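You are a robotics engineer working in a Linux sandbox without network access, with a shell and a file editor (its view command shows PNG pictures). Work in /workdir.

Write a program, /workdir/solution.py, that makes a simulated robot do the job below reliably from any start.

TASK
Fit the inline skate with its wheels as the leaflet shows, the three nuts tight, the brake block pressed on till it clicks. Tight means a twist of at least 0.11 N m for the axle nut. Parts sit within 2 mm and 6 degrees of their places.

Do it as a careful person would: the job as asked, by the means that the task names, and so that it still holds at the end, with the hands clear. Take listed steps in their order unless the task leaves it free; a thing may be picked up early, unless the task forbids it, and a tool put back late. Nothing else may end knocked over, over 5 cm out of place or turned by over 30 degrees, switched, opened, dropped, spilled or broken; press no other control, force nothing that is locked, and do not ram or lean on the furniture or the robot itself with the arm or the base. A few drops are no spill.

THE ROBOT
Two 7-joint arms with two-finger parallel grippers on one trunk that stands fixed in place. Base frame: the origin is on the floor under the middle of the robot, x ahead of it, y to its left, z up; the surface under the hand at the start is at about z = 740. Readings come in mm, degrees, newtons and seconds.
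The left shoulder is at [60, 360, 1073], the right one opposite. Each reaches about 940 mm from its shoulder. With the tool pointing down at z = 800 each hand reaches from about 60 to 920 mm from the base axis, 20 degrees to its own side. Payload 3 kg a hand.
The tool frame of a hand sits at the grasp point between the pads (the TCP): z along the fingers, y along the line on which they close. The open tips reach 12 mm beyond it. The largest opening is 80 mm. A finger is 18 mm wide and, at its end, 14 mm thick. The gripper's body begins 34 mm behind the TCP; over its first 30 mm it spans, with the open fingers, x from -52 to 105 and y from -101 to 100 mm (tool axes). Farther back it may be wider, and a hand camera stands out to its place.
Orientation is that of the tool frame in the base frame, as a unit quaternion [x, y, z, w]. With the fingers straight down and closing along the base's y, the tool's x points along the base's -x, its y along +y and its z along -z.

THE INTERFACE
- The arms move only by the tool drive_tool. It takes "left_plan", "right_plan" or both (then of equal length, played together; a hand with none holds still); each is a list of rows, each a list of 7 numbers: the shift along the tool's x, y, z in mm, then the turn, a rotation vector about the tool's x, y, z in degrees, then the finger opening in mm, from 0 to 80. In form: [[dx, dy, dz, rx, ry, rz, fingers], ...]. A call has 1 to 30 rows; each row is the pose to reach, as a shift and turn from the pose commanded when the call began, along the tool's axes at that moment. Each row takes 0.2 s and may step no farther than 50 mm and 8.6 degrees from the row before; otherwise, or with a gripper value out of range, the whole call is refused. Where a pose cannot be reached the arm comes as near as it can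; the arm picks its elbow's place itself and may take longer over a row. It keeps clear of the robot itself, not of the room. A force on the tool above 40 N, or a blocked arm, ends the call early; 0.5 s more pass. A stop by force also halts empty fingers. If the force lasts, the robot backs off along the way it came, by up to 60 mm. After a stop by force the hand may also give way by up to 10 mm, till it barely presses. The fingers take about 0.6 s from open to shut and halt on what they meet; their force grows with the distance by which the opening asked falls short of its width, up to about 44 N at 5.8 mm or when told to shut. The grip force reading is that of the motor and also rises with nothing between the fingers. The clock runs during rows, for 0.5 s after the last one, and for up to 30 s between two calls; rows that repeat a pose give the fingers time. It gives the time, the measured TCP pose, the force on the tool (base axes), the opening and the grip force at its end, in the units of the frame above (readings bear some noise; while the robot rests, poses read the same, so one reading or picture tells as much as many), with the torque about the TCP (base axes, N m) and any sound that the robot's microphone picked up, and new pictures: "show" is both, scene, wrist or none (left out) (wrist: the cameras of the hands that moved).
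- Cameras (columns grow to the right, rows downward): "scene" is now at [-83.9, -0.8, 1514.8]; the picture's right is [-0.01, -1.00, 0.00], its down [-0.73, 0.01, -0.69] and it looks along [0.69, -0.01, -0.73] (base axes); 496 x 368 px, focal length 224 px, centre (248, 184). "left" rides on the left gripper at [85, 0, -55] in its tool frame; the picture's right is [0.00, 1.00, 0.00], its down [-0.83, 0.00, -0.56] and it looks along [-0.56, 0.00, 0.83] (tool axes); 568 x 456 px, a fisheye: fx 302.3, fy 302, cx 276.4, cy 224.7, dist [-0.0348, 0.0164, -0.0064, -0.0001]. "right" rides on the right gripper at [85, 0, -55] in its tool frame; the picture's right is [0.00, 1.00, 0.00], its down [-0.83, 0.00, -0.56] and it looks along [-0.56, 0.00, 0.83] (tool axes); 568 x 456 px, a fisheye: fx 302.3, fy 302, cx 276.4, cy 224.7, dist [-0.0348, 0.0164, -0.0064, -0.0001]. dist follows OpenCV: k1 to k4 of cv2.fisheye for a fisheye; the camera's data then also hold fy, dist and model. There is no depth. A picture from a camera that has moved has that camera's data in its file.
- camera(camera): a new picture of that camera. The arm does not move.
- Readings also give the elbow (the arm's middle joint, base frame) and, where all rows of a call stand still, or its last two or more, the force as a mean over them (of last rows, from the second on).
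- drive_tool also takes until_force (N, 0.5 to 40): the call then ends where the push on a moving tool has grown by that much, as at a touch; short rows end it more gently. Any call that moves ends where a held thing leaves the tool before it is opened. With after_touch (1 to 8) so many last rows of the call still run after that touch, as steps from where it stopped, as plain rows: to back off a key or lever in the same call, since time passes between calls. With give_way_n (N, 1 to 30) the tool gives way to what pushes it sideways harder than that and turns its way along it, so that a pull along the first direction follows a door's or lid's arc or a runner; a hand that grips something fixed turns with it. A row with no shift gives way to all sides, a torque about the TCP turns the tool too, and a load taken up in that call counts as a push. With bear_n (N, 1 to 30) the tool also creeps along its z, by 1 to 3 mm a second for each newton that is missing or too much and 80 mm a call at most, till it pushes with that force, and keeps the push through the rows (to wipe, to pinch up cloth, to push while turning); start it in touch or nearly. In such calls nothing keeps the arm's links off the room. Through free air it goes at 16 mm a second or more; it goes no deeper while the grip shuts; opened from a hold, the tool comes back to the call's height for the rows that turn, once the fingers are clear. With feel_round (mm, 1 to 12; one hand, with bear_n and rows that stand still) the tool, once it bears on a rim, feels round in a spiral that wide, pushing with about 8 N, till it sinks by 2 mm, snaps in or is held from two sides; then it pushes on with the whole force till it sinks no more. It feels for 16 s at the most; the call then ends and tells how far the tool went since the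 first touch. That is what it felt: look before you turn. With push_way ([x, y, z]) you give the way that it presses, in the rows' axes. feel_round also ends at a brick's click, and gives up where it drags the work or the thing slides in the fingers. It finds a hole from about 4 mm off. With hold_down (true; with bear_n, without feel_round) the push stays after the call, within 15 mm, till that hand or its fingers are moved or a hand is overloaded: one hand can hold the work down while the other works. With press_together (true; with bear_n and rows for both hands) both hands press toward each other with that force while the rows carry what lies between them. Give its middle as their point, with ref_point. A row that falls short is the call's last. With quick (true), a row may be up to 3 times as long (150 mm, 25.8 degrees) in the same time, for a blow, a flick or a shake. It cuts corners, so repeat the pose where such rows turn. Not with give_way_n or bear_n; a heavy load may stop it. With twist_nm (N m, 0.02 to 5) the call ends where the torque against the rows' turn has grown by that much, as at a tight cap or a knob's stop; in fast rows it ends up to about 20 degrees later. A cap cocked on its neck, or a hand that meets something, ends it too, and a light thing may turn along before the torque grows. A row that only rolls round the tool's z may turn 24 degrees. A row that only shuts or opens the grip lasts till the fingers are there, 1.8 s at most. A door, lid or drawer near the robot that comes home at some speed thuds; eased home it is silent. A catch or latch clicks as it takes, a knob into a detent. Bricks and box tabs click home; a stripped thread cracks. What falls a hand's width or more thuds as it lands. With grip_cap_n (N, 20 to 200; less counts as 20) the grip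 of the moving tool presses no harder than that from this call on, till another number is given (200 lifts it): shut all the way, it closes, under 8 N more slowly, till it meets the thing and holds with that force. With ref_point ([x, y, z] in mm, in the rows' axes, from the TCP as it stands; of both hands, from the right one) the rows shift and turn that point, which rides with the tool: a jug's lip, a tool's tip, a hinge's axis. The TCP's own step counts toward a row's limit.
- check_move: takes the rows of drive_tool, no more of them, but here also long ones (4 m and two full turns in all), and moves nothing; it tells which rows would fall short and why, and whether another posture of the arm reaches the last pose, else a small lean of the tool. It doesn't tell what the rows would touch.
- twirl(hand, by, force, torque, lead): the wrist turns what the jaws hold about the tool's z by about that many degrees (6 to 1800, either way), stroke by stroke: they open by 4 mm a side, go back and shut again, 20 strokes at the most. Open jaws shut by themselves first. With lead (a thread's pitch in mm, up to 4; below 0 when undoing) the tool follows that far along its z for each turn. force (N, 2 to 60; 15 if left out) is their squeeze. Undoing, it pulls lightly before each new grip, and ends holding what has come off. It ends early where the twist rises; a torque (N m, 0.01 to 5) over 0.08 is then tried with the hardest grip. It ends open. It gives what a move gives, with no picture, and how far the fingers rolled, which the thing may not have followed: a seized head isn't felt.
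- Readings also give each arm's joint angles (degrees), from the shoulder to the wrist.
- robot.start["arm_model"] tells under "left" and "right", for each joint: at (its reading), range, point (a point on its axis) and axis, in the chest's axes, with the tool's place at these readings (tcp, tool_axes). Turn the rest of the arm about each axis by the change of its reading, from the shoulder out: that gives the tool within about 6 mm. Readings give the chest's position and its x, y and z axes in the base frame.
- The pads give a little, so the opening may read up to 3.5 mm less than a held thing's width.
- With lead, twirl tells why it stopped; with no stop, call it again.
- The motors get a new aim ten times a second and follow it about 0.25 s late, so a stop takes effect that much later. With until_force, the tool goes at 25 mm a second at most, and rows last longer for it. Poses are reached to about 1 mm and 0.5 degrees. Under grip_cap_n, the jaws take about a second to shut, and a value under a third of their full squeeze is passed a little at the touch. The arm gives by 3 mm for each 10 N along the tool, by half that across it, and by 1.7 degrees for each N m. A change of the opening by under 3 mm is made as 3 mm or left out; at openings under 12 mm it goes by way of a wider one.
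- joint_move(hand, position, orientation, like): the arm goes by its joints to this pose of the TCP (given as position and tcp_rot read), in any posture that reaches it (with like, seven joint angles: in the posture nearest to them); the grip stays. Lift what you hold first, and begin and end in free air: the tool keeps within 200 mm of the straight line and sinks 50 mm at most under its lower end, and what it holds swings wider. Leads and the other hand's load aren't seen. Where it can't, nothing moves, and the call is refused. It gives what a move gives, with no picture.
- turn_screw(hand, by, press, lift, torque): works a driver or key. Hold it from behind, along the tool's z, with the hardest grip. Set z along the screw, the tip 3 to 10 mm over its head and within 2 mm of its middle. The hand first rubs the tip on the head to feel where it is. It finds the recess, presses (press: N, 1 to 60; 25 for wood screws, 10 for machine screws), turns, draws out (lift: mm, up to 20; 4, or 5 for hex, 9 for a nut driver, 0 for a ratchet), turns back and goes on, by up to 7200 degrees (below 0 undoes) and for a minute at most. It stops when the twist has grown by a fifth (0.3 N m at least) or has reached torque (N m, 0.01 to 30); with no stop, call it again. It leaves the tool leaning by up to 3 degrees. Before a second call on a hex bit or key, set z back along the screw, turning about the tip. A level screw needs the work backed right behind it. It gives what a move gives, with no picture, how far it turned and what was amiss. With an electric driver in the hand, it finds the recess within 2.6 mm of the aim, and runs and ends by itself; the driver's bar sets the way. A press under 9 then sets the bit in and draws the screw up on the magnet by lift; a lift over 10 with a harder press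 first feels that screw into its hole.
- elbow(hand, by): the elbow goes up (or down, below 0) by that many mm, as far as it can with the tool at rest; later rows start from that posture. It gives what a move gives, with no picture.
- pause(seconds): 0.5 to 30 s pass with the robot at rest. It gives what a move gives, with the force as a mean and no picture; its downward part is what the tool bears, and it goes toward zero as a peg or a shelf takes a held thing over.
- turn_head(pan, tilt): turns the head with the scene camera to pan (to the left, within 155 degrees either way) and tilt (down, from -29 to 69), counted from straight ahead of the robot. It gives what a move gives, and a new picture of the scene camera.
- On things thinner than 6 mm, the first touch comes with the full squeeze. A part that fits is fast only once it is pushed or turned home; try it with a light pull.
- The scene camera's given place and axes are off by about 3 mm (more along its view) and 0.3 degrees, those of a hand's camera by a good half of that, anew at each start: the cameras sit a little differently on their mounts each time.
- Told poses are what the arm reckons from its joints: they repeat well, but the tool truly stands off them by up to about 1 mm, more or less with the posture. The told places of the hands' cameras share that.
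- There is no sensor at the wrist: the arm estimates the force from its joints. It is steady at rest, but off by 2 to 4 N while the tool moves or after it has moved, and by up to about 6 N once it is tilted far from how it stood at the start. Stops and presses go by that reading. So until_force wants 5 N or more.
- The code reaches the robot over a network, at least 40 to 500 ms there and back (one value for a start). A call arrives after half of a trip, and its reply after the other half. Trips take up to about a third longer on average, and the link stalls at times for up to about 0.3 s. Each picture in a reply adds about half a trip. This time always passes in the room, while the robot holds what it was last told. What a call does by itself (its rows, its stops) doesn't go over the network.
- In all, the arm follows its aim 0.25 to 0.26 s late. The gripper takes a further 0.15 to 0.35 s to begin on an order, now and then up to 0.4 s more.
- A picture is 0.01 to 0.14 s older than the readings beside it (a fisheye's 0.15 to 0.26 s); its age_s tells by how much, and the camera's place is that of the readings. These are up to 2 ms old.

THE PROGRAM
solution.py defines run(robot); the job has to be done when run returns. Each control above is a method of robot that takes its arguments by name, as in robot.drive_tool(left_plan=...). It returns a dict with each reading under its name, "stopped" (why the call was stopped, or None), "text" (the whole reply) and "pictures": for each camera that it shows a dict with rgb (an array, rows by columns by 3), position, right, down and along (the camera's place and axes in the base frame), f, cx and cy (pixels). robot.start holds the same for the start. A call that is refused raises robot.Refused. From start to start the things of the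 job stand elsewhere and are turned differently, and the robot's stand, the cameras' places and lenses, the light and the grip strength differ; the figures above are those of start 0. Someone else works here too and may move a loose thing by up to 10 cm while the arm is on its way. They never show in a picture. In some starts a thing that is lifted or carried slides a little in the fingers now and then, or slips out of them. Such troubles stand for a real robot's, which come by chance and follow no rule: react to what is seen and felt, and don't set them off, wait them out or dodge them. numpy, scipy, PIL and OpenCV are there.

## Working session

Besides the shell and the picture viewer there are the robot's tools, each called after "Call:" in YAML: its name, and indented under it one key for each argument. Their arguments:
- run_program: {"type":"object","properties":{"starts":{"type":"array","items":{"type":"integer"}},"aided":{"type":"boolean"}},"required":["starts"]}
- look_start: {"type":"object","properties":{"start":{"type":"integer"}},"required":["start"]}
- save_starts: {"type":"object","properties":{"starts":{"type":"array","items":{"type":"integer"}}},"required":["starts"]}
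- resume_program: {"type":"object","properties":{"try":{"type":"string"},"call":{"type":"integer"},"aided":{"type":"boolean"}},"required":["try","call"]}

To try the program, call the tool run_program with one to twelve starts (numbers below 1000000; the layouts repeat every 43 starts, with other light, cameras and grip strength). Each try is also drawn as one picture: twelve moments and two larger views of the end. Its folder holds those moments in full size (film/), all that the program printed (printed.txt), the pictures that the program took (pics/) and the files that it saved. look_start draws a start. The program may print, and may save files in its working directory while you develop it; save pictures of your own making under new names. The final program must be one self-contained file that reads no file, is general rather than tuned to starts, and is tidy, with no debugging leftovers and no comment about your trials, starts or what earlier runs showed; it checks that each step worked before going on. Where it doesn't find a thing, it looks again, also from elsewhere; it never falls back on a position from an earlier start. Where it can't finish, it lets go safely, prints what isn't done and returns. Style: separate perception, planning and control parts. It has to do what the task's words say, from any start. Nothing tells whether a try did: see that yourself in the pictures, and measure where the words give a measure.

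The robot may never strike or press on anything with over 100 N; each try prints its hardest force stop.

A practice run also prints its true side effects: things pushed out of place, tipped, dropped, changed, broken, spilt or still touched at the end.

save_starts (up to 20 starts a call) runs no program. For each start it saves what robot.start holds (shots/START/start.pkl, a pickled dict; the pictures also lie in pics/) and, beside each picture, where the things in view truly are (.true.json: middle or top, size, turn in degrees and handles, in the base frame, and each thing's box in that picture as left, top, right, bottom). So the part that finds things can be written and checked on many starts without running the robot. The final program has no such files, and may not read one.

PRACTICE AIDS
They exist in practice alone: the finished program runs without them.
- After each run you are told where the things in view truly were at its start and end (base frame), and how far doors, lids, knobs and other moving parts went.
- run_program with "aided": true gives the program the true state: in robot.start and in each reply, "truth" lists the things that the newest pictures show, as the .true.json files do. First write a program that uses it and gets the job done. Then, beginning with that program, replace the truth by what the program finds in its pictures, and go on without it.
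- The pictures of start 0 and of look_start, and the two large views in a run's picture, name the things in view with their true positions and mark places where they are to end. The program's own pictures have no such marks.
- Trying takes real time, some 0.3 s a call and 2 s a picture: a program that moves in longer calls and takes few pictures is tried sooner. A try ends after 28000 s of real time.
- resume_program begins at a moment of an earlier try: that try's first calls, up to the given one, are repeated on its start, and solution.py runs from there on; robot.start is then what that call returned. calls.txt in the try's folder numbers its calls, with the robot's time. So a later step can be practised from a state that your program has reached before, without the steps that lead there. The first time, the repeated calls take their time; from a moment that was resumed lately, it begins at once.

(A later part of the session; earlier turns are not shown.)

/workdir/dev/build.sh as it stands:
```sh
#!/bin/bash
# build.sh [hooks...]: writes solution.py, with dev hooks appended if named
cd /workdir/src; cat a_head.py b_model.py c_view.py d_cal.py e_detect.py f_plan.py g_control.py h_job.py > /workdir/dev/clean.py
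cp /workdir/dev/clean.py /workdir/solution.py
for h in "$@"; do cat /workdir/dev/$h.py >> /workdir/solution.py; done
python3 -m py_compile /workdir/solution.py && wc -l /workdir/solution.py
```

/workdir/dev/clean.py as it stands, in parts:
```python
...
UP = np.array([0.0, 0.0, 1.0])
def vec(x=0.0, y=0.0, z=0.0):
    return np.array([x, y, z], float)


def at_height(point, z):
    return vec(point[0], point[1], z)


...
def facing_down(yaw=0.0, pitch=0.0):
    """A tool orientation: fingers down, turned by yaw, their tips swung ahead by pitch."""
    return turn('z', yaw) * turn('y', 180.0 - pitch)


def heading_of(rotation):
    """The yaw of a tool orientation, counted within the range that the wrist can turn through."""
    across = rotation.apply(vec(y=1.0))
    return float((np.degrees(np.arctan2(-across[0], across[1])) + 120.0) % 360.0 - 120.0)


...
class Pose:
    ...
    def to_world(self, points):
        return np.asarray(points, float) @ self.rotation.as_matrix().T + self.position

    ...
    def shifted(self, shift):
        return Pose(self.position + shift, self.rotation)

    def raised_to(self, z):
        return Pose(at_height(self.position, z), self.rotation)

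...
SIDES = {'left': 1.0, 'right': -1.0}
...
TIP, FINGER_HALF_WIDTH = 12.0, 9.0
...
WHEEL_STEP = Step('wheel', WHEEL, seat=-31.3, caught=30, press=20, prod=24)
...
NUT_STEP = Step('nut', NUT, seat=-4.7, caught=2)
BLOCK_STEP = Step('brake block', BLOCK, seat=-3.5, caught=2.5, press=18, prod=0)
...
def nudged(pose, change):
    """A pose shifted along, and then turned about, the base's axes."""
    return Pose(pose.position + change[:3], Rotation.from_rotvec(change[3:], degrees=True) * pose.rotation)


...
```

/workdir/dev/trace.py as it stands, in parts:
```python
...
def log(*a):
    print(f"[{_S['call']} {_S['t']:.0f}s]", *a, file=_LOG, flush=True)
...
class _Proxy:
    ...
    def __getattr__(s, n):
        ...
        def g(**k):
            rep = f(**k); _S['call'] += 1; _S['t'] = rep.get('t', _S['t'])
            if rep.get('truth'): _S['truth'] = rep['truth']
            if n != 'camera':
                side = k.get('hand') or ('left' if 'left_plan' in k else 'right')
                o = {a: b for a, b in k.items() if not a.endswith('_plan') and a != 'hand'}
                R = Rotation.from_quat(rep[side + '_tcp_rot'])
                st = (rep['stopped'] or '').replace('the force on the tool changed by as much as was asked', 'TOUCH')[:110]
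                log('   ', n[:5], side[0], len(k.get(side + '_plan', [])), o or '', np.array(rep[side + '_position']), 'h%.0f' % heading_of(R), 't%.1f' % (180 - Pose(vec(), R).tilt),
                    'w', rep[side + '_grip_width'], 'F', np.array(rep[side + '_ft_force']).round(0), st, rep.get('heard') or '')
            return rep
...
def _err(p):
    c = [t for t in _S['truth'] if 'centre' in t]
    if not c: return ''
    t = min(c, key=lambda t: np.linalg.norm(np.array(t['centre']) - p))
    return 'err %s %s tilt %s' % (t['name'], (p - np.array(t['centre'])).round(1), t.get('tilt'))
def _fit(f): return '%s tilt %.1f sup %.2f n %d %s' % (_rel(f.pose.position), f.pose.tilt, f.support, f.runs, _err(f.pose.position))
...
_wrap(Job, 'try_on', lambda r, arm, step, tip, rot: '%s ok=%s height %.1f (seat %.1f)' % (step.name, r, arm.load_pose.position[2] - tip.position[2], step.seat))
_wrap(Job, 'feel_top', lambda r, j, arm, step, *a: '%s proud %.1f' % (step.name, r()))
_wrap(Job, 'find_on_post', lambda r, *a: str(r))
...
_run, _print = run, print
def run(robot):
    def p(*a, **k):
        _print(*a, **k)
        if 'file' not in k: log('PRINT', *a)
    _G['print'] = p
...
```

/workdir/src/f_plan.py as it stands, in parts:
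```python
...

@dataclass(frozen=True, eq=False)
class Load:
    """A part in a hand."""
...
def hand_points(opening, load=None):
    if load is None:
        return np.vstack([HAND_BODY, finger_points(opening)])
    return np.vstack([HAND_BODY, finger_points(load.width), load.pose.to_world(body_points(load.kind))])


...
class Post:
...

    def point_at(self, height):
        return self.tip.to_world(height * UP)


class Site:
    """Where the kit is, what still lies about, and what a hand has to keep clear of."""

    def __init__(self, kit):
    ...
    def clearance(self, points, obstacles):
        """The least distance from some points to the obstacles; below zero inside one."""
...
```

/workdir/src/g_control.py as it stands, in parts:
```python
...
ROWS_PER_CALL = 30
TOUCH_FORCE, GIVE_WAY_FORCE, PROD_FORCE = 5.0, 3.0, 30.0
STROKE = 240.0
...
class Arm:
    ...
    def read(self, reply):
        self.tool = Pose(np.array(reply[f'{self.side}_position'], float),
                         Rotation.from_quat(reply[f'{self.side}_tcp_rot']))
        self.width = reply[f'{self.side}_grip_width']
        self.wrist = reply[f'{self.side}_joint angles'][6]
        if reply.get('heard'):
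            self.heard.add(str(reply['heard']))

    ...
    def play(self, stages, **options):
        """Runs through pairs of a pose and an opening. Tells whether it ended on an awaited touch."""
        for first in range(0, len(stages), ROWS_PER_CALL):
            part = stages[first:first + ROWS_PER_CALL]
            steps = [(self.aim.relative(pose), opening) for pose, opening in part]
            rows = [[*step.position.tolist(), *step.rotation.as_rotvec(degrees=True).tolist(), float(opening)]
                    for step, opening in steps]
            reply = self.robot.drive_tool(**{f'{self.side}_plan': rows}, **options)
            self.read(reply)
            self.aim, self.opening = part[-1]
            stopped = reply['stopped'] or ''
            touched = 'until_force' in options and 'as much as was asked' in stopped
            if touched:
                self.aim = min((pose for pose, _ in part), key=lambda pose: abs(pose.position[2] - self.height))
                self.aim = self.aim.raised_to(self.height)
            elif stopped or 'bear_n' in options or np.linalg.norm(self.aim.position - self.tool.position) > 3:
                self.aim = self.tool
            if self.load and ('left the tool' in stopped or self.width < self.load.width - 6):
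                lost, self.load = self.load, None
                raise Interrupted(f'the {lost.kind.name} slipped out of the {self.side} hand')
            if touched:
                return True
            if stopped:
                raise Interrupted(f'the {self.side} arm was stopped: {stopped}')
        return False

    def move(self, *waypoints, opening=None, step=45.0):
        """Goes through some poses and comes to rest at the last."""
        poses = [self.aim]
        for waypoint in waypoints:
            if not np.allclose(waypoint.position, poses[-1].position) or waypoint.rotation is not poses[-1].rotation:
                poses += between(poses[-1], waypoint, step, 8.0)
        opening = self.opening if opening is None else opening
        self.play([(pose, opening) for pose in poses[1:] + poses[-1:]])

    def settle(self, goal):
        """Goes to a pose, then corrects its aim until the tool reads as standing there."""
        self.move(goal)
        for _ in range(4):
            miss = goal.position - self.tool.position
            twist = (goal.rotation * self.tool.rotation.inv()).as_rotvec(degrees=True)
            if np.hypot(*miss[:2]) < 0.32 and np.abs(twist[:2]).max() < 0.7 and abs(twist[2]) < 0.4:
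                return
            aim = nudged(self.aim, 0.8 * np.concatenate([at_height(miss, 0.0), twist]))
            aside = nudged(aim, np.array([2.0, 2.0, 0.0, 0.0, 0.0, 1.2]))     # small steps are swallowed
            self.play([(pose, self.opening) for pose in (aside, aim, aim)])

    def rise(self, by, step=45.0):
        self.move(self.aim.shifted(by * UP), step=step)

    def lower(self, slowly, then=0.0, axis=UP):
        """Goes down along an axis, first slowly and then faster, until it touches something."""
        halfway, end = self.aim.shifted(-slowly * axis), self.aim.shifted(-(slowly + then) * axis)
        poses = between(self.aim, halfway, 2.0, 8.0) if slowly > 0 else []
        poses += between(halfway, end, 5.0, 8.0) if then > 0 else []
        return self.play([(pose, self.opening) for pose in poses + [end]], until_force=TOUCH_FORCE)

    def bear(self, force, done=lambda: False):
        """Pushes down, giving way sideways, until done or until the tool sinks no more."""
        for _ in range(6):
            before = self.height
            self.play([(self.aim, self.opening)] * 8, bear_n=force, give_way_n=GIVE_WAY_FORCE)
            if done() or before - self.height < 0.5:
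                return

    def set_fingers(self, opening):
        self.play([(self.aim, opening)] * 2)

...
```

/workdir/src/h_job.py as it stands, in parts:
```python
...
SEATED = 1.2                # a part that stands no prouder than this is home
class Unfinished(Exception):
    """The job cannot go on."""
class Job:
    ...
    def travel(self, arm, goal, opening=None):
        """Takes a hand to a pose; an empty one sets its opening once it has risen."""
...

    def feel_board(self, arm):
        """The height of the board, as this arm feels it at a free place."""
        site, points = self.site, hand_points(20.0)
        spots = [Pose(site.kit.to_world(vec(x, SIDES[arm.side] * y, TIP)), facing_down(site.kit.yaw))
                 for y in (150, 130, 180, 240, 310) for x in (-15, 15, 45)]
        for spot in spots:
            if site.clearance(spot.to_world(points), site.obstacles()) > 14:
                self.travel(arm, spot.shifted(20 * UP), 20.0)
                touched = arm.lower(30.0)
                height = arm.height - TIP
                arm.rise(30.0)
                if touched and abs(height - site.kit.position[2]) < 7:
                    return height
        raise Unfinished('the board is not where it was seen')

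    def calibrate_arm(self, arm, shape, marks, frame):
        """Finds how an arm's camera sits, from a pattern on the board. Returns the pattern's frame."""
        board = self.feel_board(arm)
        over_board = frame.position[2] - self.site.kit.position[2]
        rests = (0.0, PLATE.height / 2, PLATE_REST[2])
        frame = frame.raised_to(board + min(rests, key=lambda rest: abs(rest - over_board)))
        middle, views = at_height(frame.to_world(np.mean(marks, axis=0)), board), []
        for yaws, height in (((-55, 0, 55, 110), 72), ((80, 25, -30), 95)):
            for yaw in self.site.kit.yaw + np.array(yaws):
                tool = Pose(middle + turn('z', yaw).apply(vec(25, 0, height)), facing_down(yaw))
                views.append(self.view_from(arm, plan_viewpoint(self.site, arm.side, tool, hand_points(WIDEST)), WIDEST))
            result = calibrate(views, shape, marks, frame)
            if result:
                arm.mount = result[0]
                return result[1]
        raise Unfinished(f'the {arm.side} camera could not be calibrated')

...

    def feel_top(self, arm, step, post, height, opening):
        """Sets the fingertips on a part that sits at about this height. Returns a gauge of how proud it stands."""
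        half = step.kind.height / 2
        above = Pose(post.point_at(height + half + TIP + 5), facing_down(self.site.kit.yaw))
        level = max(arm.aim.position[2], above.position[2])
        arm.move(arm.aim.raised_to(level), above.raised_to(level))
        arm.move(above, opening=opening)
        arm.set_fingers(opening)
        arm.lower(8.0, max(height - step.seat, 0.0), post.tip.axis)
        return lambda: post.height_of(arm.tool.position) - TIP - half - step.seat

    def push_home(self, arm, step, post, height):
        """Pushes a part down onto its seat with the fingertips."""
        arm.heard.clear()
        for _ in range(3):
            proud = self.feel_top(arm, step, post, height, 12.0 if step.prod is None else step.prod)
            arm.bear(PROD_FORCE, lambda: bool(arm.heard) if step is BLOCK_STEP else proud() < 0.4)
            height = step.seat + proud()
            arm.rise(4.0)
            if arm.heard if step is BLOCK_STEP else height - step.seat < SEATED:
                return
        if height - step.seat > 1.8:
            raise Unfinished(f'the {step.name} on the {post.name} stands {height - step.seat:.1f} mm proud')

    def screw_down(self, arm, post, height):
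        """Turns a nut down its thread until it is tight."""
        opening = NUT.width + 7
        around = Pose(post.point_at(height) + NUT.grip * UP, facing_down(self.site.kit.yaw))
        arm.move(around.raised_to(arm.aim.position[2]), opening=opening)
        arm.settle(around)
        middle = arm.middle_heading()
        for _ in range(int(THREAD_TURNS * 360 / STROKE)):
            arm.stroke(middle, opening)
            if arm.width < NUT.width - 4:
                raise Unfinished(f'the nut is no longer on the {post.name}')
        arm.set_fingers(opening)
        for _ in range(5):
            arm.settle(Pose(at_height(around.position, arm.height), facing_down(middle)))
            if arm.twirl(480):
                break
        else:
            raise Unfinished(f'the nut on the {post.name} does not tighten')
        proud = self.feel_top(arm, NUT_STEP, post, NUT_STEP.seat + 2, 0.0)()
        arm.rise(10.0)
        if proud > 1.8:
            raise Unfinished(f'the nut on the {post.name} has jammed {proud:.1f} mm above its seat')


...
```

```bash
cd /workdir && python3 - <<'E'
p='src/g_control.py'; s=open(p).read()
s=s.replace("""            elif stopped or 'bear_n' in options or np.linalg.norm(self.aim.position - self.tool.position) > 3:
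""","""            elif stopped or 'bear_n' in options:
""")
s=s.replace("""        self.play([(pose, opening) for pose in poses[1:] + poses[-1:]])
""","""        self.play([(pose, opening) for pose in poses[1:] + poses[-1:]])
        if np.linalg.norm(self.aim.position - self.tool.position) > 1.8:
            self.aim = self.tool
""")
s=s.replace("""            if np.hypot(*miss[:2]) < 0.32 and np.abs(twist[:2]).max() < 0.7 and abs(twist[2]) < 0.4:
                return
            aim = nudged(self.aim, 0.8 * np.concatenate([at_height(miss, 0.0), twist]))
""","""            if np.hypot(*miss[:2]) < 0.35 and abs(miss[2]) < 1.0 and np.all(np.abs(twist) < (0.7, 0.7, 0.4)):
                return
            aim = nudged(self.aim, 0.8 * np.concatenate([miss, twist]))
""")
old=s[s.index("    def bear("):s.index("    def set_fingers")]
new='''    def bear(self, force, done):
        """Pushes down, giving way sideways, until done or until the tool sinks no more, then eases off.

        Returns the height that the tool came down to.
        """
        for _ in range(6):
            before = self.height
            self.play([(self.aim, self.opening)] * 8, bear_n=force, give_way_n=GIVE_WAY_FORCE)
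            if done() or before - self.height < 0.5:
                break
        lowest = self.height
        self.play([(self.aim, self.opening)] * 8, bear_n=RESTING_FORCE, give_way_n=GIVE_WAY_FORCE)
        return lowest

'''
s=s.replace(old,new)
s=s.replace("TOUCH_FORCE, GIVE_WAY_FORCE, PROD_FORCE = 5.0, 3.0, 30.0","TOUCH_FORCE, GIVE_WAY_FORCE, RESTING_FORCE, PROD_FORCE = 5.0, 3.0, 4.0, 30.0")
s=s.replace('''    def rise(self, by, step=45.0):
        self.move(self.aim.shifted(by * UP), step=step)
''','''    def rise(self, by, step=45.0):
        """Goes straight up, until the tool reads as having got there."""
        goal = self.aim.raised_to(self.height + by)
        for _ in range(3):
            self.move(self.aim.shifted((goal.position[2] - self.height) * UP), step=step)
            if self.height > goal.position[2] - 2:
                return
''')
open(p,'w').write(s)

p='src/h_job.py'; s=open(p).read()
old=s[s.index("    def feel_board("):s.index("    def calibrate_arm")]
new='''    def feel_board(self, arm):
        """The height of the board, as this arm feels it at a free place."""
        spot = plan_free_spot(self.site, arm.side)
        self.travel(arm, spot.shifted(20 * UP), 20.0)
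        touched = arm.lower(30.0)
        height = arm.height - TIP
        arm.rise(30.0)
        if not touched or abs(height - self.site.kit.position[2]) > 7:
            raise Unfinished('the board is not where it was seen')
        return height

'''
s=s.replace(old,new)
old=s[s.index("    def feel_top("):s.index("    def screw_down")]
new='''    def feel_top(self, arm, step, post, height, opening):
        """Sets the fingertips on a part that sits at about this height on its post."""
        above = Pose(post.point_at(height + step.kind.height / 2 + TIP + 5), facing_down(self.site.kit.yaw))
        if arm.height < above.position[2] - 1:
            arm.rise(above.position[2] - arm.height)
        arm.move(above.raised_to(arm.aim.position[2]), above, opening=opening)
        arm.set_fingers(opening)
        arm.lower(8.0, max(height - step.seat, 0.0), post.tip.axis)

    def push_home(self, arm, step, post, height):
        """Pushes a part down onto its seat with the fingertips."""
        def is_home():
            return bool(arm.heard) if step is BLOCK_STEP else post.proud(step, arm.height) < 0.4

        arm.heard.clear()
        for _ in range(3):
            self.feel_top(arm, step, post, height, 12.0 if step.prod is None else step.prod)
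            proud = post.proud(step, arm.bear(PROD_FORCE, is_home))
            height = step.seat + proud
            arm.rise(5.0)
            if arm.heard if step is BLOCK_STEP else proud < SEATED:
                return
        if proud > 1.8:
            raise Unfinished(f'the {step.name} on the {post.name} stands {proud:.1f} mm proud')

'''
s=s.replace(old,new)
s=s.replace('''        proud = self.feel_top(arm, NUT_STEP, post, NUT_STEP.seat + 2, 0.0)()
''','''        self.feel_top(arm, NUT_STEP, post, NUT_STEP.seat + 2, 0.0)
        proud = post.proud(NUT_STEP, arm.height)
''')
open(p,'w').write(s)

p='src/f_plan.py'; s=open(p).read()
s=s.replace('''    def point_at(self, height):
        return self.tip.to_world(height * UP)
''','''    def point_at(self, height):
        return self.tip.to_world(height * UP)

    def proud(self, step, tool_height):
        """How far above its seat a part stands, from the height of a tool whose fingertips rest on it."""
        return tool_height - TIP - step.kind.height / 2 - self.point_at(step.seat)[2]
''')
s=s.replace('''@dataclass(frozen=True, eq=False)
class Grasp:''','''def plan_free_spot(site, side):
    """A pose with the fingertips on the board, as far from everything as need be."""
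    obstacles, points = site.obstacles(), hand_points(20.0)
    spots = [Pose(site.kit.to_world(vec(x, SIDES[side] * y, TIP)), facing_down(site.kit.yaw))
             for y in range(140, 410, 20) for x in range(-20, 120, 20)]
    return max(spots, key=lambda spot: min(site.clearance(spot.to_world(points), obstacles), 14.0))


@dataclass(frozen=True, eq=False)
class Grasp:''')
open(p,'w').write(s)
p='dev/trace.py'; s=open(p).read()
s=s.replace("lambda r, j, arm, step, *a: '%s proud %.1f' % (step.name, r())","lambda r, j, arm, step, post, *a: '%s proud %.1f' % (step.name, post.proud(step, arm.height))")
s=s.replace("'h%.0f' % heading_of(R), 't%.1f'","'h%.1f' % heading_of(R), 't%.1f'")
s=s.replace("'TOUCH')[:110]","'TOUCH').replace(\"; the commanded pose now lies on the row's line, as far along as the tool got\", '').replace('stopped in ', '')[:150]")
s=s.replace("""    return 'err %s""","""    if np.linalg.norm(np.array(t['centre']) - p) > 15: return ''
    return 'err %s""")
s=s.replace("""        _print(*a, **k)
""","""        _print(*[str(x)[:160] for x in a], **k)
""")
open(p,'w').write(s)
E
cat > dev/stop1.py <<'E'
STOP_AT = lambda step, post: step is WHEEL_STEP and post.name == 'toe axle'
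E
dev/build.sh trace stop1
```

```text
1605 /workdir/solution.py
```

Call:
run_program:
  starts: [44,47,50]
  aided: true

```text
start 44: the program ran to its end; ended at 395 s after 249 calls; force stops 0; side effects: none; picture: runs/023_start44/film.png
truly, at the start (base frame, mm): wheel bearing middle [495.0, 225.0, 763.0], turned -90.0 degrees; wheel bearing middle [555.0, 225.0, 763.0], turned -90.0 degrees; bearing spacer middle [615.0, 225.0, 765.0], turned -90.0 degrees; skate wheel middle [459.0, -184.0, 764.0], turned 155.0 degrees; axle washer middle [675.0, 225.0, 765.0], turned -90.0 degrees; wheel bearing middle [495.0, 290.0, 763.0], turned -90.0 degrees; wheel bearing middle [555.0, 290.0, 763.0], turned -90.0 degrees; bearing spacer middle [615.0, 290.0, 765.0], turned -90.0 degrees; skate wheel middle [588.0, -302.0, 764.0], turned 110.0 degrees; axle washer middle [675.0, 290.0, 765.0], turned -90.0 degrees; wheel bearing middle [495.0, 355.0, 763.0], turned -90.0 degrees; wheel bearing middle [555.0, 355.0, 763.0], turned -90.0 degrees; bearing spacer middle [615.0, 355.0, 765.0], turned -90.0 degrees; skate wheel middle [548.0, -389.0, 764.0], turned 10.0 degrees; axle washer middle [675.0, 355.0, 765.0], turned -90.0 degrees; frame plate middle [495.0, 10.0, 764.0], turned -90.0 degrees
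truly, at the end (base frame, mm): wheel bearing middle [595.0, 80.0, 794.0], turned -90.0 degrees; wheel bearing middle [555.0, 225.0, 763.0], turned -90.0 degrees; bearing spacer middle [595.0, 80.0, 803.0], turned -24.0 degrees; skate wheel middle [595.0, 0.0, 802.0], turned 155.0 degrees; axle washer middle [675.0, 225.0, 765.0], turned -90.0 degrees; wheel bearing middle [595.0, -80.0, 794.0], turned -90.0 degrees; wheel bearing middle [555.0, 290.0, 763.0], turned -90.0 degrees; bearing spacer middle [595.0, -80.0, 803.0], turned -68.0 degrees; skate wheel middle [588.0, -302.0, 764.0], turned 110.0 degrees; axle washer middle [675.0, 290.0, 765.0], turned -90.0 degrees; wheel bearing middle [595.0, 0.0, 794.0], turned -88.0 degrees; wheel bearing middle [555.0, 355.0, 763.0], turned -90.0 degrees; bearing spacer middle [595.0, 0.0, 803.0], turned -78.0 degrees; skate wheel middle [548.0, -389.0, 764.0], turned 10.0 degrees; axle washer middle [675.0, 355.0, 765.0], turned -90.0 degrees; frame plate middle [495.0, 10.0, 764.0], turned -90.0 degrees
Stopped, as the development stop was reached.
Not done: wheel on the toe axle, wheel on the heel axle, upper bearing on the middle axle, upper bearing on the toe axle, upper bearing on the heel axle, plate 
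calls 249 robot time 394.5 real min 11.1

start 47: the program ran to its end; ended at 565 s after 281 calls; force stops 0; side effects: none; picture: runs/023_start47/film.png
truly, at the start (base frame, mm): wheel bearing middle [495.0, 175.0, 763.0], turned -90.0 degrees; wheel bearing middle [555.0, 175.0, 763.0], turned -90.0 degrees; bearing spacer middle [615.0, 175.0, 765.0], turned -90.0 degrees; skate wheel middle [441.0, -298.0, 760.0], turned -16.0 degrees; axle washer middle [675.0, 175.0, 765.0], turned -90.0 degrees; wheel bearing middle [495.0, 240.0, 763.0], turned -90.0 degrees; wheel bearing middle [555.0, 240.0, 763.0], turned -90.0 degrees; bearing spacer middle [615.0, 240.0, 765.0], turned -90.0 degrees; skate wheel middle [750.0, -275.0, 764.0], turned 36.0 degrees; axle washer middle [675.0, 240.0, 765.0], turned -90.0 degrees; wheel bearing middle [495.0, 305.0, 763.0], turned -90.0 degrees; wheel bearing middle [555.0, 305.0, 763.0], turned -90.0 degrees; bearing spacer middle [615.0, 305.0, 765.0], turned -90.0 degrees; skate wheel middle [717.0, -393.0, 764.0], turned 65.0 degrees; axle washer middle [675.0, 305.0, 765.0], turned -90.0 degrees; frame plate middle [495.0, -40.0, 764.0], turned -90.0 degrees
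truly, at the end (base frame, mm): wheel bearing middle [595.0, 30.0, 794.0], turned -90.0 degrees; wheel bearing middle [555.0, 175.0, 763.0], turned -90.0 degrees; bearing spacer middle [595.0, 30.0, 803.0], turned -25.0 degrees; skate wheel middle [441.0, -298.0, 760.0], turned -16.0 degrees; axle washer middle [675.0, 175.0, 765.0], turned -90.0 degrees; wheel bearing middle [595.0, -130.0, 794.0], turned -91.0 degrees; wheel bearing middle [555.0, 240.0, 763.0], turned -90.0 degrees; bearing spacer middle [596.0, -130.0, 803.0], turned -70.0 degrees; skate wheel middle [750.0, -275.0, 764.0], turned 36.0 degrees; axle washer middle [675.0, 240.0, 765.0], turned -90.0 degrees; wheel bearing middle [595.0, -50.0, 794.0], turned -89.0 degrees; wheel bearing middle [555.0, 305.0, 763.0], turned -90.0 degrees; bearing spacer middle [595.0, -50.0, 803.0], turned -90.0 degrees; skate wheel middle [595.0, -50.0, 802.0], turned 73.0 degrees; axle washer middle [675.0, 305.0, 765.0], turned -90.0 degrees; frame plate middle [495.0, -40.0, 764.0], turned -90.0 degrees
Stopped, as the development stop was reached.
Not done: wheel on the toe axle, wheel on the heel axle, upper bearing on the middle axle, upper bearing on the toe axle, upper bearing on the heel axle, plate 
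calls 281 robot time 564.4 real min 14.5

start 50: the program ran to its end; ended at 890 s after 471 calls; force stops 7, the hardest at 50 N; side effects: none; picture: runs/023_start50/film.png
truly, at the start (base frame, mm): wheel bearing middle [645.0, 175.0, 763.0], turned -90.0 degrees; wheel bearing middle [705.0, 175.0, 763.0], turned -90.0 degrees; bearing spacer middle [765.0, 175.0, 765.0], turned -90.0 degrees; skate wheel middle [771.0, -254.0, 764.0], turned 29.0 degrees; axle washer middle [825.0, 175.0, 765.0], turned -90.0 degrees; wheel bearing middle [645.0, 240.0, 763.0], turned -90.0 degrees; wheel bearing middle [705.0, 240.0, 763.0], turned -90.0 degrees; bearing spacer middle [765.0, 240.0, 765.0], turned -90.0 degrees; skate wheel middle [818.0, -345.0, 764.0], turned -85.0 degrees; axle washer middle [825.0, 240.0, 765.0], turned -90.0 degrees; wheel bearing middle [645.0, 305.0, 763.0], turned -90.0 degrees; wheel bearing middle [705.0, 305.0, 763.0], turned -90.0 degrees; bearing spacer middle [765.0, 305.0, 765.0], turned -90.0 degrees; skate wheel middle [805.0, -435.0, 764.0], turned -90.0 degrees; axle washer middle [825.0, 305.0, 765.0], turned -90.0 degrees; frame plate middle [645.0, -40.0, 764.0], turned -90.0 degrees
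truly, at the end (base frame, mm): wheel bearing middle [746.0, 29.0, 794.0], turned -90.0 degrees; wheel bearing middle [706.0, 175.0, 763.0], turned -90.0 degrees; bearing spacer middle [746.0, -130.0, 803.0], turned -23.0 degrees; skate wheel middle [772.0, -254.0, 764.0], turned 29.0 degrees; axle washer middle [826.0, 175.0, 765.0], turned -90.0 degrees; wheel bearing middle [746.0, -131.0, 794.0], turned -87.0 degrees; wheel bearing middle [706.0, 240.0, 763.0], turned -90.0 degrees; bearing spacer middle [746.0, 29.0, 803.0], turned -90.0 degrees; skate wheel middle [819.0, -345.0, 764.0], turned -85.0 degrees; axle washer middle [826.0, 240.0, 765.0], turned -90.0 degrees; wheel bearing middle [746.0, -50.0, 794.0], turned -91.0 degrees; wheel bearing middle [706.0, 305.0, 763.0], turned -90.0 degrees; bearing spacer middle [746.0, -51.0, 803.0], turned -90.0 degrees; skate wheel middle [746.0, -51.0, 802.0], turned -120.0 degrees; axle washer middle [826.0, 305.0, 765.0], turned -90.0 degrees; frame plate middle [646.0, -40.0, 764.0], turned -90.0 degrees
Trying again, as the left arm was stopped: stopped in row 2 (left hand): the force on the tool passed its limit at 47 N (the readings are from after the stop); 
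Trying again, as the left arm was stopped: stopped in row 5 (left hand): the force on the tool passed its limit at 40 N (the readings are from after the stop); 
Trying again, as the left arm was stopped: stopped in row 5 (left hand): the force on the tool passed its limit at 50 N (the readings are from after the stop); 
Trying again, as the left arm was stopped: stopped in row 5 (left hand): the force on the tool passed its limit at 40 N (the readings are from after the stop); 
Trying again, as the left arm was stopped: stopped in row 2 (left hand): the force on the tool passed its limit at 50 N (the readings are from after the stop); 
Trying again, as the left arm was stopped: stopped in row 2 (left hand): the force on the tool passed its limit at 44 N (the readings are from after the stop); 
Trying again, as the left arm was stopped: stopped in row 2 (left hand): the force on the tool passed its limit at 46 N (the readings are from after the stop); 
Stopped, as the development stop was reached.
Not done: wheel on the toe axle, wheel on the heel axle, upper bearing on the middle axle, upper bearing on the toe axle, upper bearing on the heel axle, plate 
calls 471 robot time 890.3 real min 21.2
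```

```bash
cd /workdir && cat > dev/sum.sh <<'E'
#!/bin/bash
# sum.sh run_dir [from] [to]: log without plain drives
awk -v a=${2:-0} -v b=${3:-99999} '{c=substr($1,2)+0} c>=a && c<=b' $1/log.txt | grep -v -E '^\[[0-9]+ [0-9]+s\] +drive' | grep -v '  locate' | sed -e 's/ err [a-z ]*\[/ e[/' -e 's/np.float64//g' | cut -c1-${W:-150}
E
cat > dev/full.sh <<'E'
#!/bin/bash
awk -v a=${2:-0} -v b=${3:-99999} '{c=substr($1,2)+0} c>=a && c<=b' $1/log.txt | sed -e "s/{'until_force': 5.0}/UF/" -e "s/{'bear_n': \([0-9.]*\), 'give_way_n': [0-9.]*}/B\1/" -e 's/     drive//' -e 's/ ([a-z]* hand)//' | cut -c1-${W:-170}
E
chmod +x dev/*.sh; dev/sum.sh runs/023_start44 41; dev/sum.sh runs/023_start47 41 | grep -v -E "check_load|measure_post"
```

```text
[41 69s] calibrate ('mount', array([-0.2 ,  0.55, -1.09]), array([-0.09, -0.17, -0.01]), 'pattern', array([495.46,   9.67, 764.79]), -0.15) 
[41 69s] ===== lower bearing middle axle real 1 min
[46 79s] recognise bearing views 2 [ -0.4 344.5  12. ] tilt 0.0 sup 0.81 n 105 e[-1.  -0.7  1.5] tilt 0 
[54 90s] check_load views 1 load [-0.23  0.04  9.53] tilt 0.0 yaw 0.0 w 20.9 e[-1.1 -0.7  0.5] tilt 0 
[54 90s] pick bearing left ok=True h-0 t0 open 36 exact True rel 0 cost 0.1 
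[58 94s] measure_post middle axle views 2 reach 4 sup 0.69 tip [102.6  -9.6  82.1] 
[68 113s] try_on lower bearing ok=True height -42.7 (seat -39.7) 
[73 119s] feel_top lower bearing proud -0.2 
[76 125s] ===== lower bearing toe axle real 3 min
[81 132s] recognise bearing views 2 [ -0.  279.5  11.4] tilt 0.0 sup 0.78 n 104 e[-1.  -0.8  0.9] tilt 0 
[90 144s] check_load views 1 load [-0.74  0.01  9.53] tilt 0.1 yaw -0.0 w 20.9 e[-0.2  0.  -0.2] tilt 0 
[90 144s] pick bearing left ok=True h-0 t0 open 36 exact True rel 0 cost 0.1 
[94 150s] measure_post toe axle views 2 reach 4 sup 0.60 tip [102.2 -89.   81.9] 
[103 166s] try_on lower bearing ok=True height -40.6 (seat -39.7) 
[108 172s] feel_top lower bearing proud 0.2 
[111 178s] ===== lower bearing heel axle real 4 min
[116 185s] recognise bearing views 2 [  0.4 214.9  11.3] tilt 0.0 sup 0.87 n 104 e[-0.9 -0.4  0.8] tilt 0 
[123 195s] check_load views 1 load [-0.35 -0.    9.8 ] tilt 0.0 yaw 0.1 w 20.9 e[-0.3 -0.1  0. ] tilt 0 
[123 195s] pick bearing left ok=True h-0 t0 open 36 exact True rel 0 cost 0.1 
[127 199s] measure_post heel axle views 2 reach 4 sup 0.77 tip [101.9  70.8  81.7] 
[135 214s] try_on lower bearing ok=True height -40.4 (seat -39.7) 
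[140 221s] feel_top lower bearing proud 0.1 
[143 227s] ===== spacer middle axle real 6 min
[149 235s] recognise spacer views 2 [119.7 345.2  13.4] tilt 0.0 sup 0.70 n 58 e[-1.  -0.7  0.8] tilt 0 
[155 244s] check_load views 1 load [-0.73  0.25  8.55] tilt 0.0 yaw -0.0 w 12.1 e[-0.9 -0.3  0.2] tilt 0 
[155 244s] pick spacer left ok=True h-0 t0 open 27 exact True rel 0 cost 0.1 
[159 249s] measure_post middle axle views 2 reach 4 sup 0.63 tip [101.8  -8.8  82.4] 
[162 255s] try_on spacer ok=True height -31.3 (seat -31.2) 
[163 257s] ===== spacer toe axle real 7 min
[168 264s] recognise spacer views 2 [119.8 280.5  13.6] tilt 0.0 sup 0.69 n 60 e[-1.2 -0.4  1. ] tilt 0 
[174 272s] check_load views 1 load [0.63 0.04 9.56] tilt 0.0 yaw -0.0 w 11.5 e[-1.3 -0.1  1.4] tilt 0 
[174 272s] pick spacer left ok=True h-0 t0 open 27 exact True rel 0 cost 0.1 
[178 277s] measure_post toe axle views 2 reach 4 sup 0.68 tip [102.7 -89.1  81.7] 
[187 296s] try_on spacer ok=True height -30.3 (seat -31.2) 
[188 298s] ===== spacer heel axle real 8 min
[194 306s] recognise spacer views 2 [120.2 216.1  13.9] tilt 0.0 sup 0.71 n 58 e[-1.1  0.2  1.4] tilt 0 
[203 318s] check_load views 1 load [0.03 0.33 8.2 ] tilt 0.4 yaw -0.0 w 11.5 e[-1.4  0.8  1.4] tilt 0 
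[203 318s] pick spacer left ok=True h-60 t0 open 27 exact True rel 0 cost 1.9 
[207 323s] measure_post heel axle views 2 reach 4 sup 0.66 tip [101.6  71.1  82.2] 
[214 336s] try_on spacer ok=True height -30.6 (seat -31.2) 
[215 338s] ===== wheel middle axle real 9 min
[221 349s] recognise wheel views 2 [ -32.5 -194.5   12.5] tilt 0.0 sup 0.69 n 115 e[ 0.  -0.6  1. ] tilt 0 
[228 360s] check_load views 1 load [0.13 0.01 5.51] tilt 0.4 yaw -0.0 w 58.9 e[ 0.2 -0.3  0.5] tilt 0 
[228 360s] pick wheel right ok=True h-0 t0 open 74 exact True rel 0 cost 0.1 
[232 365s] measure_post middle axle views 2 reach 4 sup 0.62 tip [103.5  -9.   82. ] 
[238 375s] try_on wheel ok=True height -31.0 (seat -31.3) 
[243 382s] feel_top wheel proud 0.1 
[247 389s] ===== wheel toe axle real 11 min
[247 389s] PRINT Stopped, as the development stop was reached.
[249 394s] PRINT Not done: wheel on the toe axle, wheel on the heel axle, upper bearing on the middle axle, upper bearing on the toe axle, upper beari
[45 92s] recognise bearing views 2 [  0.  344.7  11.4] tilt 0.0 sup 0.85 n 105 e[0.1 0.1 0.8] tilt 0 
[54 107s] pick bearing left ok=True h-0 t0 open 36 exact True rel 0 cost 0.1 
[63 126s] try_on lower bearing ok=True height -40.5 (seat -39.7) 
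[68 134s] feel_top lower bearing proud -0.2 
[71 141s] ===== lower bearing toe axle real 3 min
[76 149s] recognise bearing views 2 [  0.6 279.6  10.7] tilt 0.0 sup 0.83 n 104 e[0.6 0.  0.1] tilt 0 
[83 161s] pick bearing left ok=True h-0 t0 open 36 exact True rel 0 cost 0.1 
[95 186s] try_on lower bearing ok=True height -40.7 (seat -39.7) 
[101 195s] feel_top lower bearing proud 1.6 
[105 204s] ===== lower bearing heel axle real 5 min
[110 213s] recognise bearing views 2 [  0.2 214.9  11.4] tilt 0.0 sup 0.84 n 105 e[0.3 0.3 0.8] tilt 0 
[119 228s] pick bearing left ok=True h-0 t0 open 36 exact True rel 0 cost 0.1 
[129 248s] try_on lower bearing ok=True height -39.7 (seat -39.7) 
[134 256s] feel_top lower bearing proud 0.1 
[137 262s] ===== spacer middle axle real 7 min
[143 273s] recognise spacer views 2 [121.6 344.7  10.9] tilt 8.9 sup 0.55 n 56 e[ 1.7  0.2 -1.8] tilt 0 (4.4s cpu)
[145 279s] recognise spacer views 3 [120.6 345.3  12.2] tilt 0.0 sup 0.58 n 88 e[ 0.6  0.7 -0.4] tilt 0 
[153 293s] pick spacer left ok=True h-0 t0 open 27 exact True rel 0 cost 0.1 
[161 309s] try_on spacer ok=True height -32.9 (seat -31.2) 
[162 311s] ===== spacer toe axle real 8 min
[167 319s] recognise spacer views 2 [119.8 279.8  13.3] tilt 0.0 sup 0.71 n 60 e[-0.1  0.3  0.7] tilt 0 
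[177 336s] pick spacer left ok=True h-0 t0 open 27 exact True rel 0 cost 0.1 
[186 356s] try_on spacer ok=False height 7.6 (seat -31.2) 
[195 373s] try_on spacer ok=False height 8.2 (seat -31.2) 
[201 387s] try_on spacer ok=True height -31.1 (seat -31.2) 
[202 388s] ===== spacer heel axle real 10 min
[208 398s] recognise spacer views 2 [120.4 214.7  13.1] tilt 0.0 sup 0.66 n 58 e[0.5 0.2 0.5] tilt 0 
[217 413s] pick spacer left ok=True h-60 t0 open 27 exact True rel 0 cost 1.9 
[229 436s] try_on spacer ok=True height -31.3 (seat -31.2) 
[230 438s] ===== wheel middle axle real 11 min
[236 451s] recognise wheel views 2 [ 222.  -353.2   12.1] tilt 0.0 sup 0.42 n 114  (8.4s cpu)
[238 461s] recognise wheel views 3 [ 222.  -353.2   12.3] tilt 0.0 sup 0.34 n 166  (12.5s cpu)
[240 476s] recognise wheel views 3 [ 221.8 -358.5   12.3] tilt 86.6 sup 0.34 n 185  (12.8s cpu)
[246 497s] recognise wheel views 3 [ 147.5 -296.6   11.7] tilt 0.0 sup 0.79 n 100 e[-0.4 -0.2  0.1] tilt 0 
[246 497s] detect wheel wanted 1: [([147.5, -296.6, 11.7], 0)] 
[250 503s] recognise wheel views 2 [ 147.1 -296.5   12.2] tilt 0.0 sup 0.72 n 115 e[-0.8 -0.1  0.6] tilt 0 
[259 519s] pick wheel right ok=True h-0 t0 open 74 exact True rel 0 cost 0.1 
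[271 543s] try_on wheel ok=True height -30.3 (seat -31.3) 
[276 552s] feel_top wheel proud 0.7 
[279 558s] ===== wheel toe axle real 14 min
[279 558s] PRINT Stopped, as the development stop was reached.
[281 564s] PRINT Not done: wheel on the toe axle, wheel on the heel axle, upper bearing on the middle axle, upper bearing on the toe axle, upper beari
```

```bash
cd /workdir && dev/sum.sh runs/023_start50 | grep -v -E "check_load"
```

```text
[3 5s] find_kit (array([641.51, -40.97, 752.  ]), 0.0) 
[6 13s] feel_board 753.30 
[14 26s] calibrate ('mount', array([ 0.34, -0.16, -3.48]), array([-0.29, -0.16,  0.  ]), 'pattern', array([643.94, -40.05, 753.28]), -0.3) (1.3s cpu)
[23 44s] recognise wheel views 3 [ 161.5 -394.8   10. ] tilt 0.0 sup 0.82 n 98 e[-1.7 -0.7 -0.7] tilt 0 
[23 44s] recognise wheel views 3 [ 127.1 -213.8   10.2] tilt 0.0 sup 0.78 n 96 e[-1.1 -0.5 -0.5] tilt 0 
[23 44s] recognise wheel views 3 [ 174.2 -304.8   10.2] tilt 0.0 sup 0.77 n 103 e[-1.5 -0.7 -0.5] tilt 0 
[23 44s] detect wheel wanted 3: [([161.5, -394.8, 10.0], 0), ([127.1, -213.8, 10.2], 0), ([174.2, -304.8, 10.2], 0)] (1.7s cpu)
[23 44s] recognise nut views 3 [ 254.7 -388.     5. ] tilt 0.0 sup 0.78 n 79  
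[23 44s] recognise nut views 3 [ 101.3 -346.1    5.6] tilt 0.0 sup 0.75 n 77  
[23 44s] recognise nut views 2 [ 281.  -197.6    5.4] tilt 0.0 sup 0.79 n 54  
[23 44s] detect nut wanted 3: [([281.0, -197.6, 5.4], 0), ([254.7, -388.0, 5.0], 0), ([101.3, -346.1, 5.6], 0)] (1.6s cpu)
[23 44s] recognise brake block views 2 [  21.  -246.5    7.7] tilt 0.0 sup 0.57 n 53  
[23 44s] detect brake block wanted 1: [([21.0, -246.5, 7.7], 0)] 
[27 55s] recognise plate views 2 [-0.6 -0.3 10.1] tilt 0.0 sup 0.73 n 144 e[-1.7 -0.3 -0.6] tilt 0 (1.3s cpu)
[30 64s] feel_board 751.70 
[40 81s] calibrate ('mount', array([-0.56,  0.25, -0.31]), array([-0.01, -0.08,  0.01]), 'pattern', array([644.41, -40.12, 763.7 ]), -0.15) 
[40 81s] ===== lower bearing middle axle real 1 min
[45 92s] recognise bearing views 2 [ -0.3 344.8  11.2] tilt 0.0 sup 0.79 n 105 e[ 0.5 -0.2  1.5] tilt 0 
[51 103s] pick bearing left ok=True h-0 t0 open 36 exact False rel 0 cost 25.1 
[51 103s] plan_set_down [ -5.1 150.1  13.5] h-0 t0 
[60 122s] recognise bearing views 2 [ -5.2 150.3   2.2] tilt 0.0 sup 0.81 n 106 e[-0.5  0.3  0.5] tilt 0 
[66 132s] pick bearing right ok=True h-0 t0 open 36 exact True rel 0 cost 0.4 
[70 138s] measure_post middle axle views 2 reach 4 sup 0.68 tip [101.6  -9.7  80.7] 
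[79 161s] try_on lower bearing ok=True height -33.3 (seat -39.7) 
[84 169s] feel_top lower bearing proud 10.1 
[88 177s] ===== lower bearing toe axle real 4 min
[94 190s] recognise bearing views 2 [  0.3 279.8  11.4] tilt 0.0 sup 0.74 n 104 e[ 0.7 -0.3  1.7] tilt 0 
[103 205s] pick bearing left ok=True h-0 t0 open 36 exact False rel 0 cost 25.1 
[103 205s] plan_set_down [ -4.8 150.   13.2] h-0 t0 
[112 223s] recognise bearing views 2 [ -6.  149.9   2.4] tilt 0.0 sup 0.68 n 106 e[-0.2 -0.2  0.7] tilt 0 
[118 233s] pick bearing right ok=True h-0 t0 open 36 exact True rel 0 cost 0.4 
[122 240s] measure_post toe axle views 2 reach 4 sup 0.71 tip [101.9 -89.8  80.2] 
[131 261s] try_on lower bearing ok=True height -24.0 (seat -39.7) 
[137 270s] feel_top lower bearing proud 19.1 
[142 281s] ===== lower bearing heel axle real 7 min
[148 294s] recognise bearing views 2 [ -0.1 214.9  12. ] tilt 0.0 sup 0.80 n 104 e[-0.  -0.1  2.3] tilt 0 
[157 309s] pick bearing left ok=True h-0 t0 open 36 exact True rel 0 cost 0.1 
[161 314s] measure_post heel axle views 2 reach 4 sup 0.71 tip [102.1  69.5  80.9] 
[173 342s] try_on lower bearing ok=True height -26.4 (seat -39.7) 
[179 352s] feel_top lower bearing proud 14.8 
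[184 362s] ===== spacer middle axle real 9 min
[190 372s] recognise spacer views 2 [119.8 345.6  13.2] tilt 0.0 sup 0.67 n 58 e[ 0.6 -0.1  1.4] tilt 0 
[200 388s] pick spacer left ok=True h-0 t0 open 27 exact False rel 0 cost 25.2 
[200 388s] plan_set_down [ 15.2 150.1  13.3] h-0 t0 
[210 409s] recognise spacer views 2 [ 14.6 150.2   3.9] tilt 0.0 sup 0.64 n 58 e[-0.7  0.1  0.2] tilt 0 
[218 422s] pick spacer right ok=True h-0 t0 open 27 exact True rel 0 cost 0.5 
[222 428s] measure_post middle axle views 2 reach 4 sup 0.78 tip [101.4  -9.8  80.3] 
[228 441s] try_on spacer ok=True height -30.6 (seat -31.2) 
[229 443s] ===== spacer toe axle real 11 min
[235 456s] recognise spacer views 2 [120.3 280.4  12.9] tilt 0.0 sup 0.71 n 60 e[ 0.7 -0.3  1.2] tilt 0 
[242 467s] pick spacer left ok=True h-0 t0 open 27 exact False rel 0 cost 25.2 
[242 467s] plan_set_down [ 15.6 150.   13.5] h-0 t0 
[252 488s] recognise spacer views 2 [ 11.9 148.1   7.7] tilt 7.1 sup 0.39 n 59  (4.8s cpu)
[254 495s] recognise spacer views 3 [ 11.9 148.1   7.6] tilt 7.2 sup 0.27 n 89  (7.0s cpu)
[256 504s] recognise spacer views 3 [ 18.9 146.2   7. ] tilt 15.4 sup 0.13 n 91  (6.9s cpu)
[263 521s] recognise spacer views 3 [58.3 82.8  4.1] tilt 0.0 sup 0.77 n 66 e[-1.3 -0.6  0.4] tilt 0 
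[263 521s] detect spacer wanted 1: [([58.3, 82.8, 4.1], 0)] 
[269 535s] recognise spacer views 2 [120.4 215.2  12.8] tilt 0.0 sup 0.64 n 58 e[ 0.5 -0.4  1.1] tilt 0 
[277 548s] pick spacer left ok=True h-60 t0 open 27 exact False rel 0 cost 27.1 
[277 548s] plan_set_down [ 14.8 150.   14. ] h-0 t0 
[287 570s] recognise spacer views 2 [ 13.7 150.    3.9] tilt 0.0 sup 0.73 n 58 e[-0.5 -0.1  0.2] tilt 0 
[296 584s] pick spacer right ok=True h-0 t0 open 27 exact True rel 0 cost 0.5 
[300 591s] measure_post toe axle views 2 reach 4 sup 0.76 tip [102.5 -90.   80.1] 
[302 596s] try_on spacer ok=True height -31.1 (seat -31.2) 
[303 598s] ===== spacer heel axle real 14 min
[310 613s] recognise spacer views 2 [59.8 83.1  4.6] tilt 0.0 sup 0.71 n 56 e[ 0.1 -0.3  0.9] tilt 0 
[317 625s] PRINT Trying again, as the left arm was stopped: stopped in row 2 (left hand): the force on the tool passed its limit at 47 N (the readings
[323 633s] recognise spacer views 2 [59.4 83.3  4.8] tilt 0.0 sup 0.64 n 56 e[-0.3 -0.1  1. ] tilt 0 
[325 637s] PRINT Trying again, as the left arm was stopped: stopped in row 5 (left hand): the force on the tool passed its limit at 40 N (the readings
[331 645s] recognise spacer views 2 [59.7 83.3  4.7] tilt 0.0 sup 0.71 n 56 e[ 0.1 -0.1  1. ] tilt 0 
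[333 650s] PRINT Trying again, as the left arm was stopped: stopped in row 5 (left hand): the force on the tool passed its limit at 50 N (the readings
[339 657s] recognise spacer views 2 [59.7 83.   4.4] tilt 0.0 sup 0.70 n 56 e[ 0.1 -0.4  0.7] tilt 0 
[341 662s] PRINT Trying again, as the left arm was stopped: stopped in row 5 (left hand): the force on the tool passed its limit at 40 N (the readings
[347 670s] recognise spacer views 2 [59.8 83.3  4.4] tilt 0.0 sup 0.68 n 56 e[ 0.2 -0.   0.6] tilt 0 
[354 682s] PRINT Trying again, as the left arm was stopped: stopped in row 2 (left hand): the force on the tool passed its limit at 50 N (the readings
[360 690s] recognise spacer views 2 [60.  83.1  4.4] tilt 0.0 sup 0.67 n 56 e[ 0.3 -0.3  0.7] tilt 0 
[367 701s] PRINT Trying again, as the left arm was stopped: stopped in row 2 (left hand): the force on the tool passed its limit at 44 N (the readings
[373 709s] recognise spacer views 2 [59.9 83.2  5.6] tilt 0.0 sup 0.69 n 56 e[ 0.3 -0.1  1.9] tilt 0 
[381 723s] PRINT Trying again, as the left arm was stopped: stopped in row 2 (left hand): the force on the tool passed its limit at 46 N (the readings
[387 730s] recognise spacer views 2 [58.2 82.7  8. ] tilt 5.8 sup 0.56 n 52 e[-2.4 -0.7  4.3] tilt 0 (3.3s cpu)
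[398 753s] pick spacer left ok=True h5 t25 open 21 exact False rel 19 cost 168.0 
[398 753s] plan_set_down [ 12.7 150.2  15.2] h-0 t19 
[406 766s] recognise spacer views 2 [ 13.7 150.7   5.3] tilt 0.0 sup 0.71 n 60 e[ 0.5 -0.4  1.6] tilt 0 
[414 779s] pick spacer left ok=True h-0 t0 open 27 exact True rel 0 cost 0.1 
[418 785s] measure_post heel axle views 2 reach 4 sup 0.75 tip [103.2  69.3  81.5] 
[426 803s] try_on spacer ok=False height 7.2 (seat -31.2) 
[430 807s] measure_post heel axle views 2 reach 4 sup 0.73 tip [103.5  69.3  81.4] 
[435 818s] try_on spacer ok=True height -30.5 (seat -31.2) 
[436 819s] ===== wheel middle axle real 20 min
[442 833s] recognise wheel views 2 [ 163.  -394.3   10.5] tilt 0.0 sup 0.73 n 113 e[-1.2 -0.2 -0.2] tilt 0 
[451 849s] pick wheel right ok=True h30 t0 open 74 exact True rel 0 cost 1.3 
[455 856s] measure_post middle axle views 2 reach 4 sup 0.68 tip [102.8 -10.1  80.5] 
[460 867s] try_on wheel ok=True height -31.3 (seat -31.3) 
[465 876s] feel_top wheel proud -0.2 
[469 884s] ===== wheel toe axle real 21 min
[469 884s] PRINT Stopped, as the development stop was reached.
[471 890s] PRINT Not done: wheel on the toe axle, wheel on the heel axle, upper bearing on the middle axle, upper bearing on the toe axle, upper beari
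```

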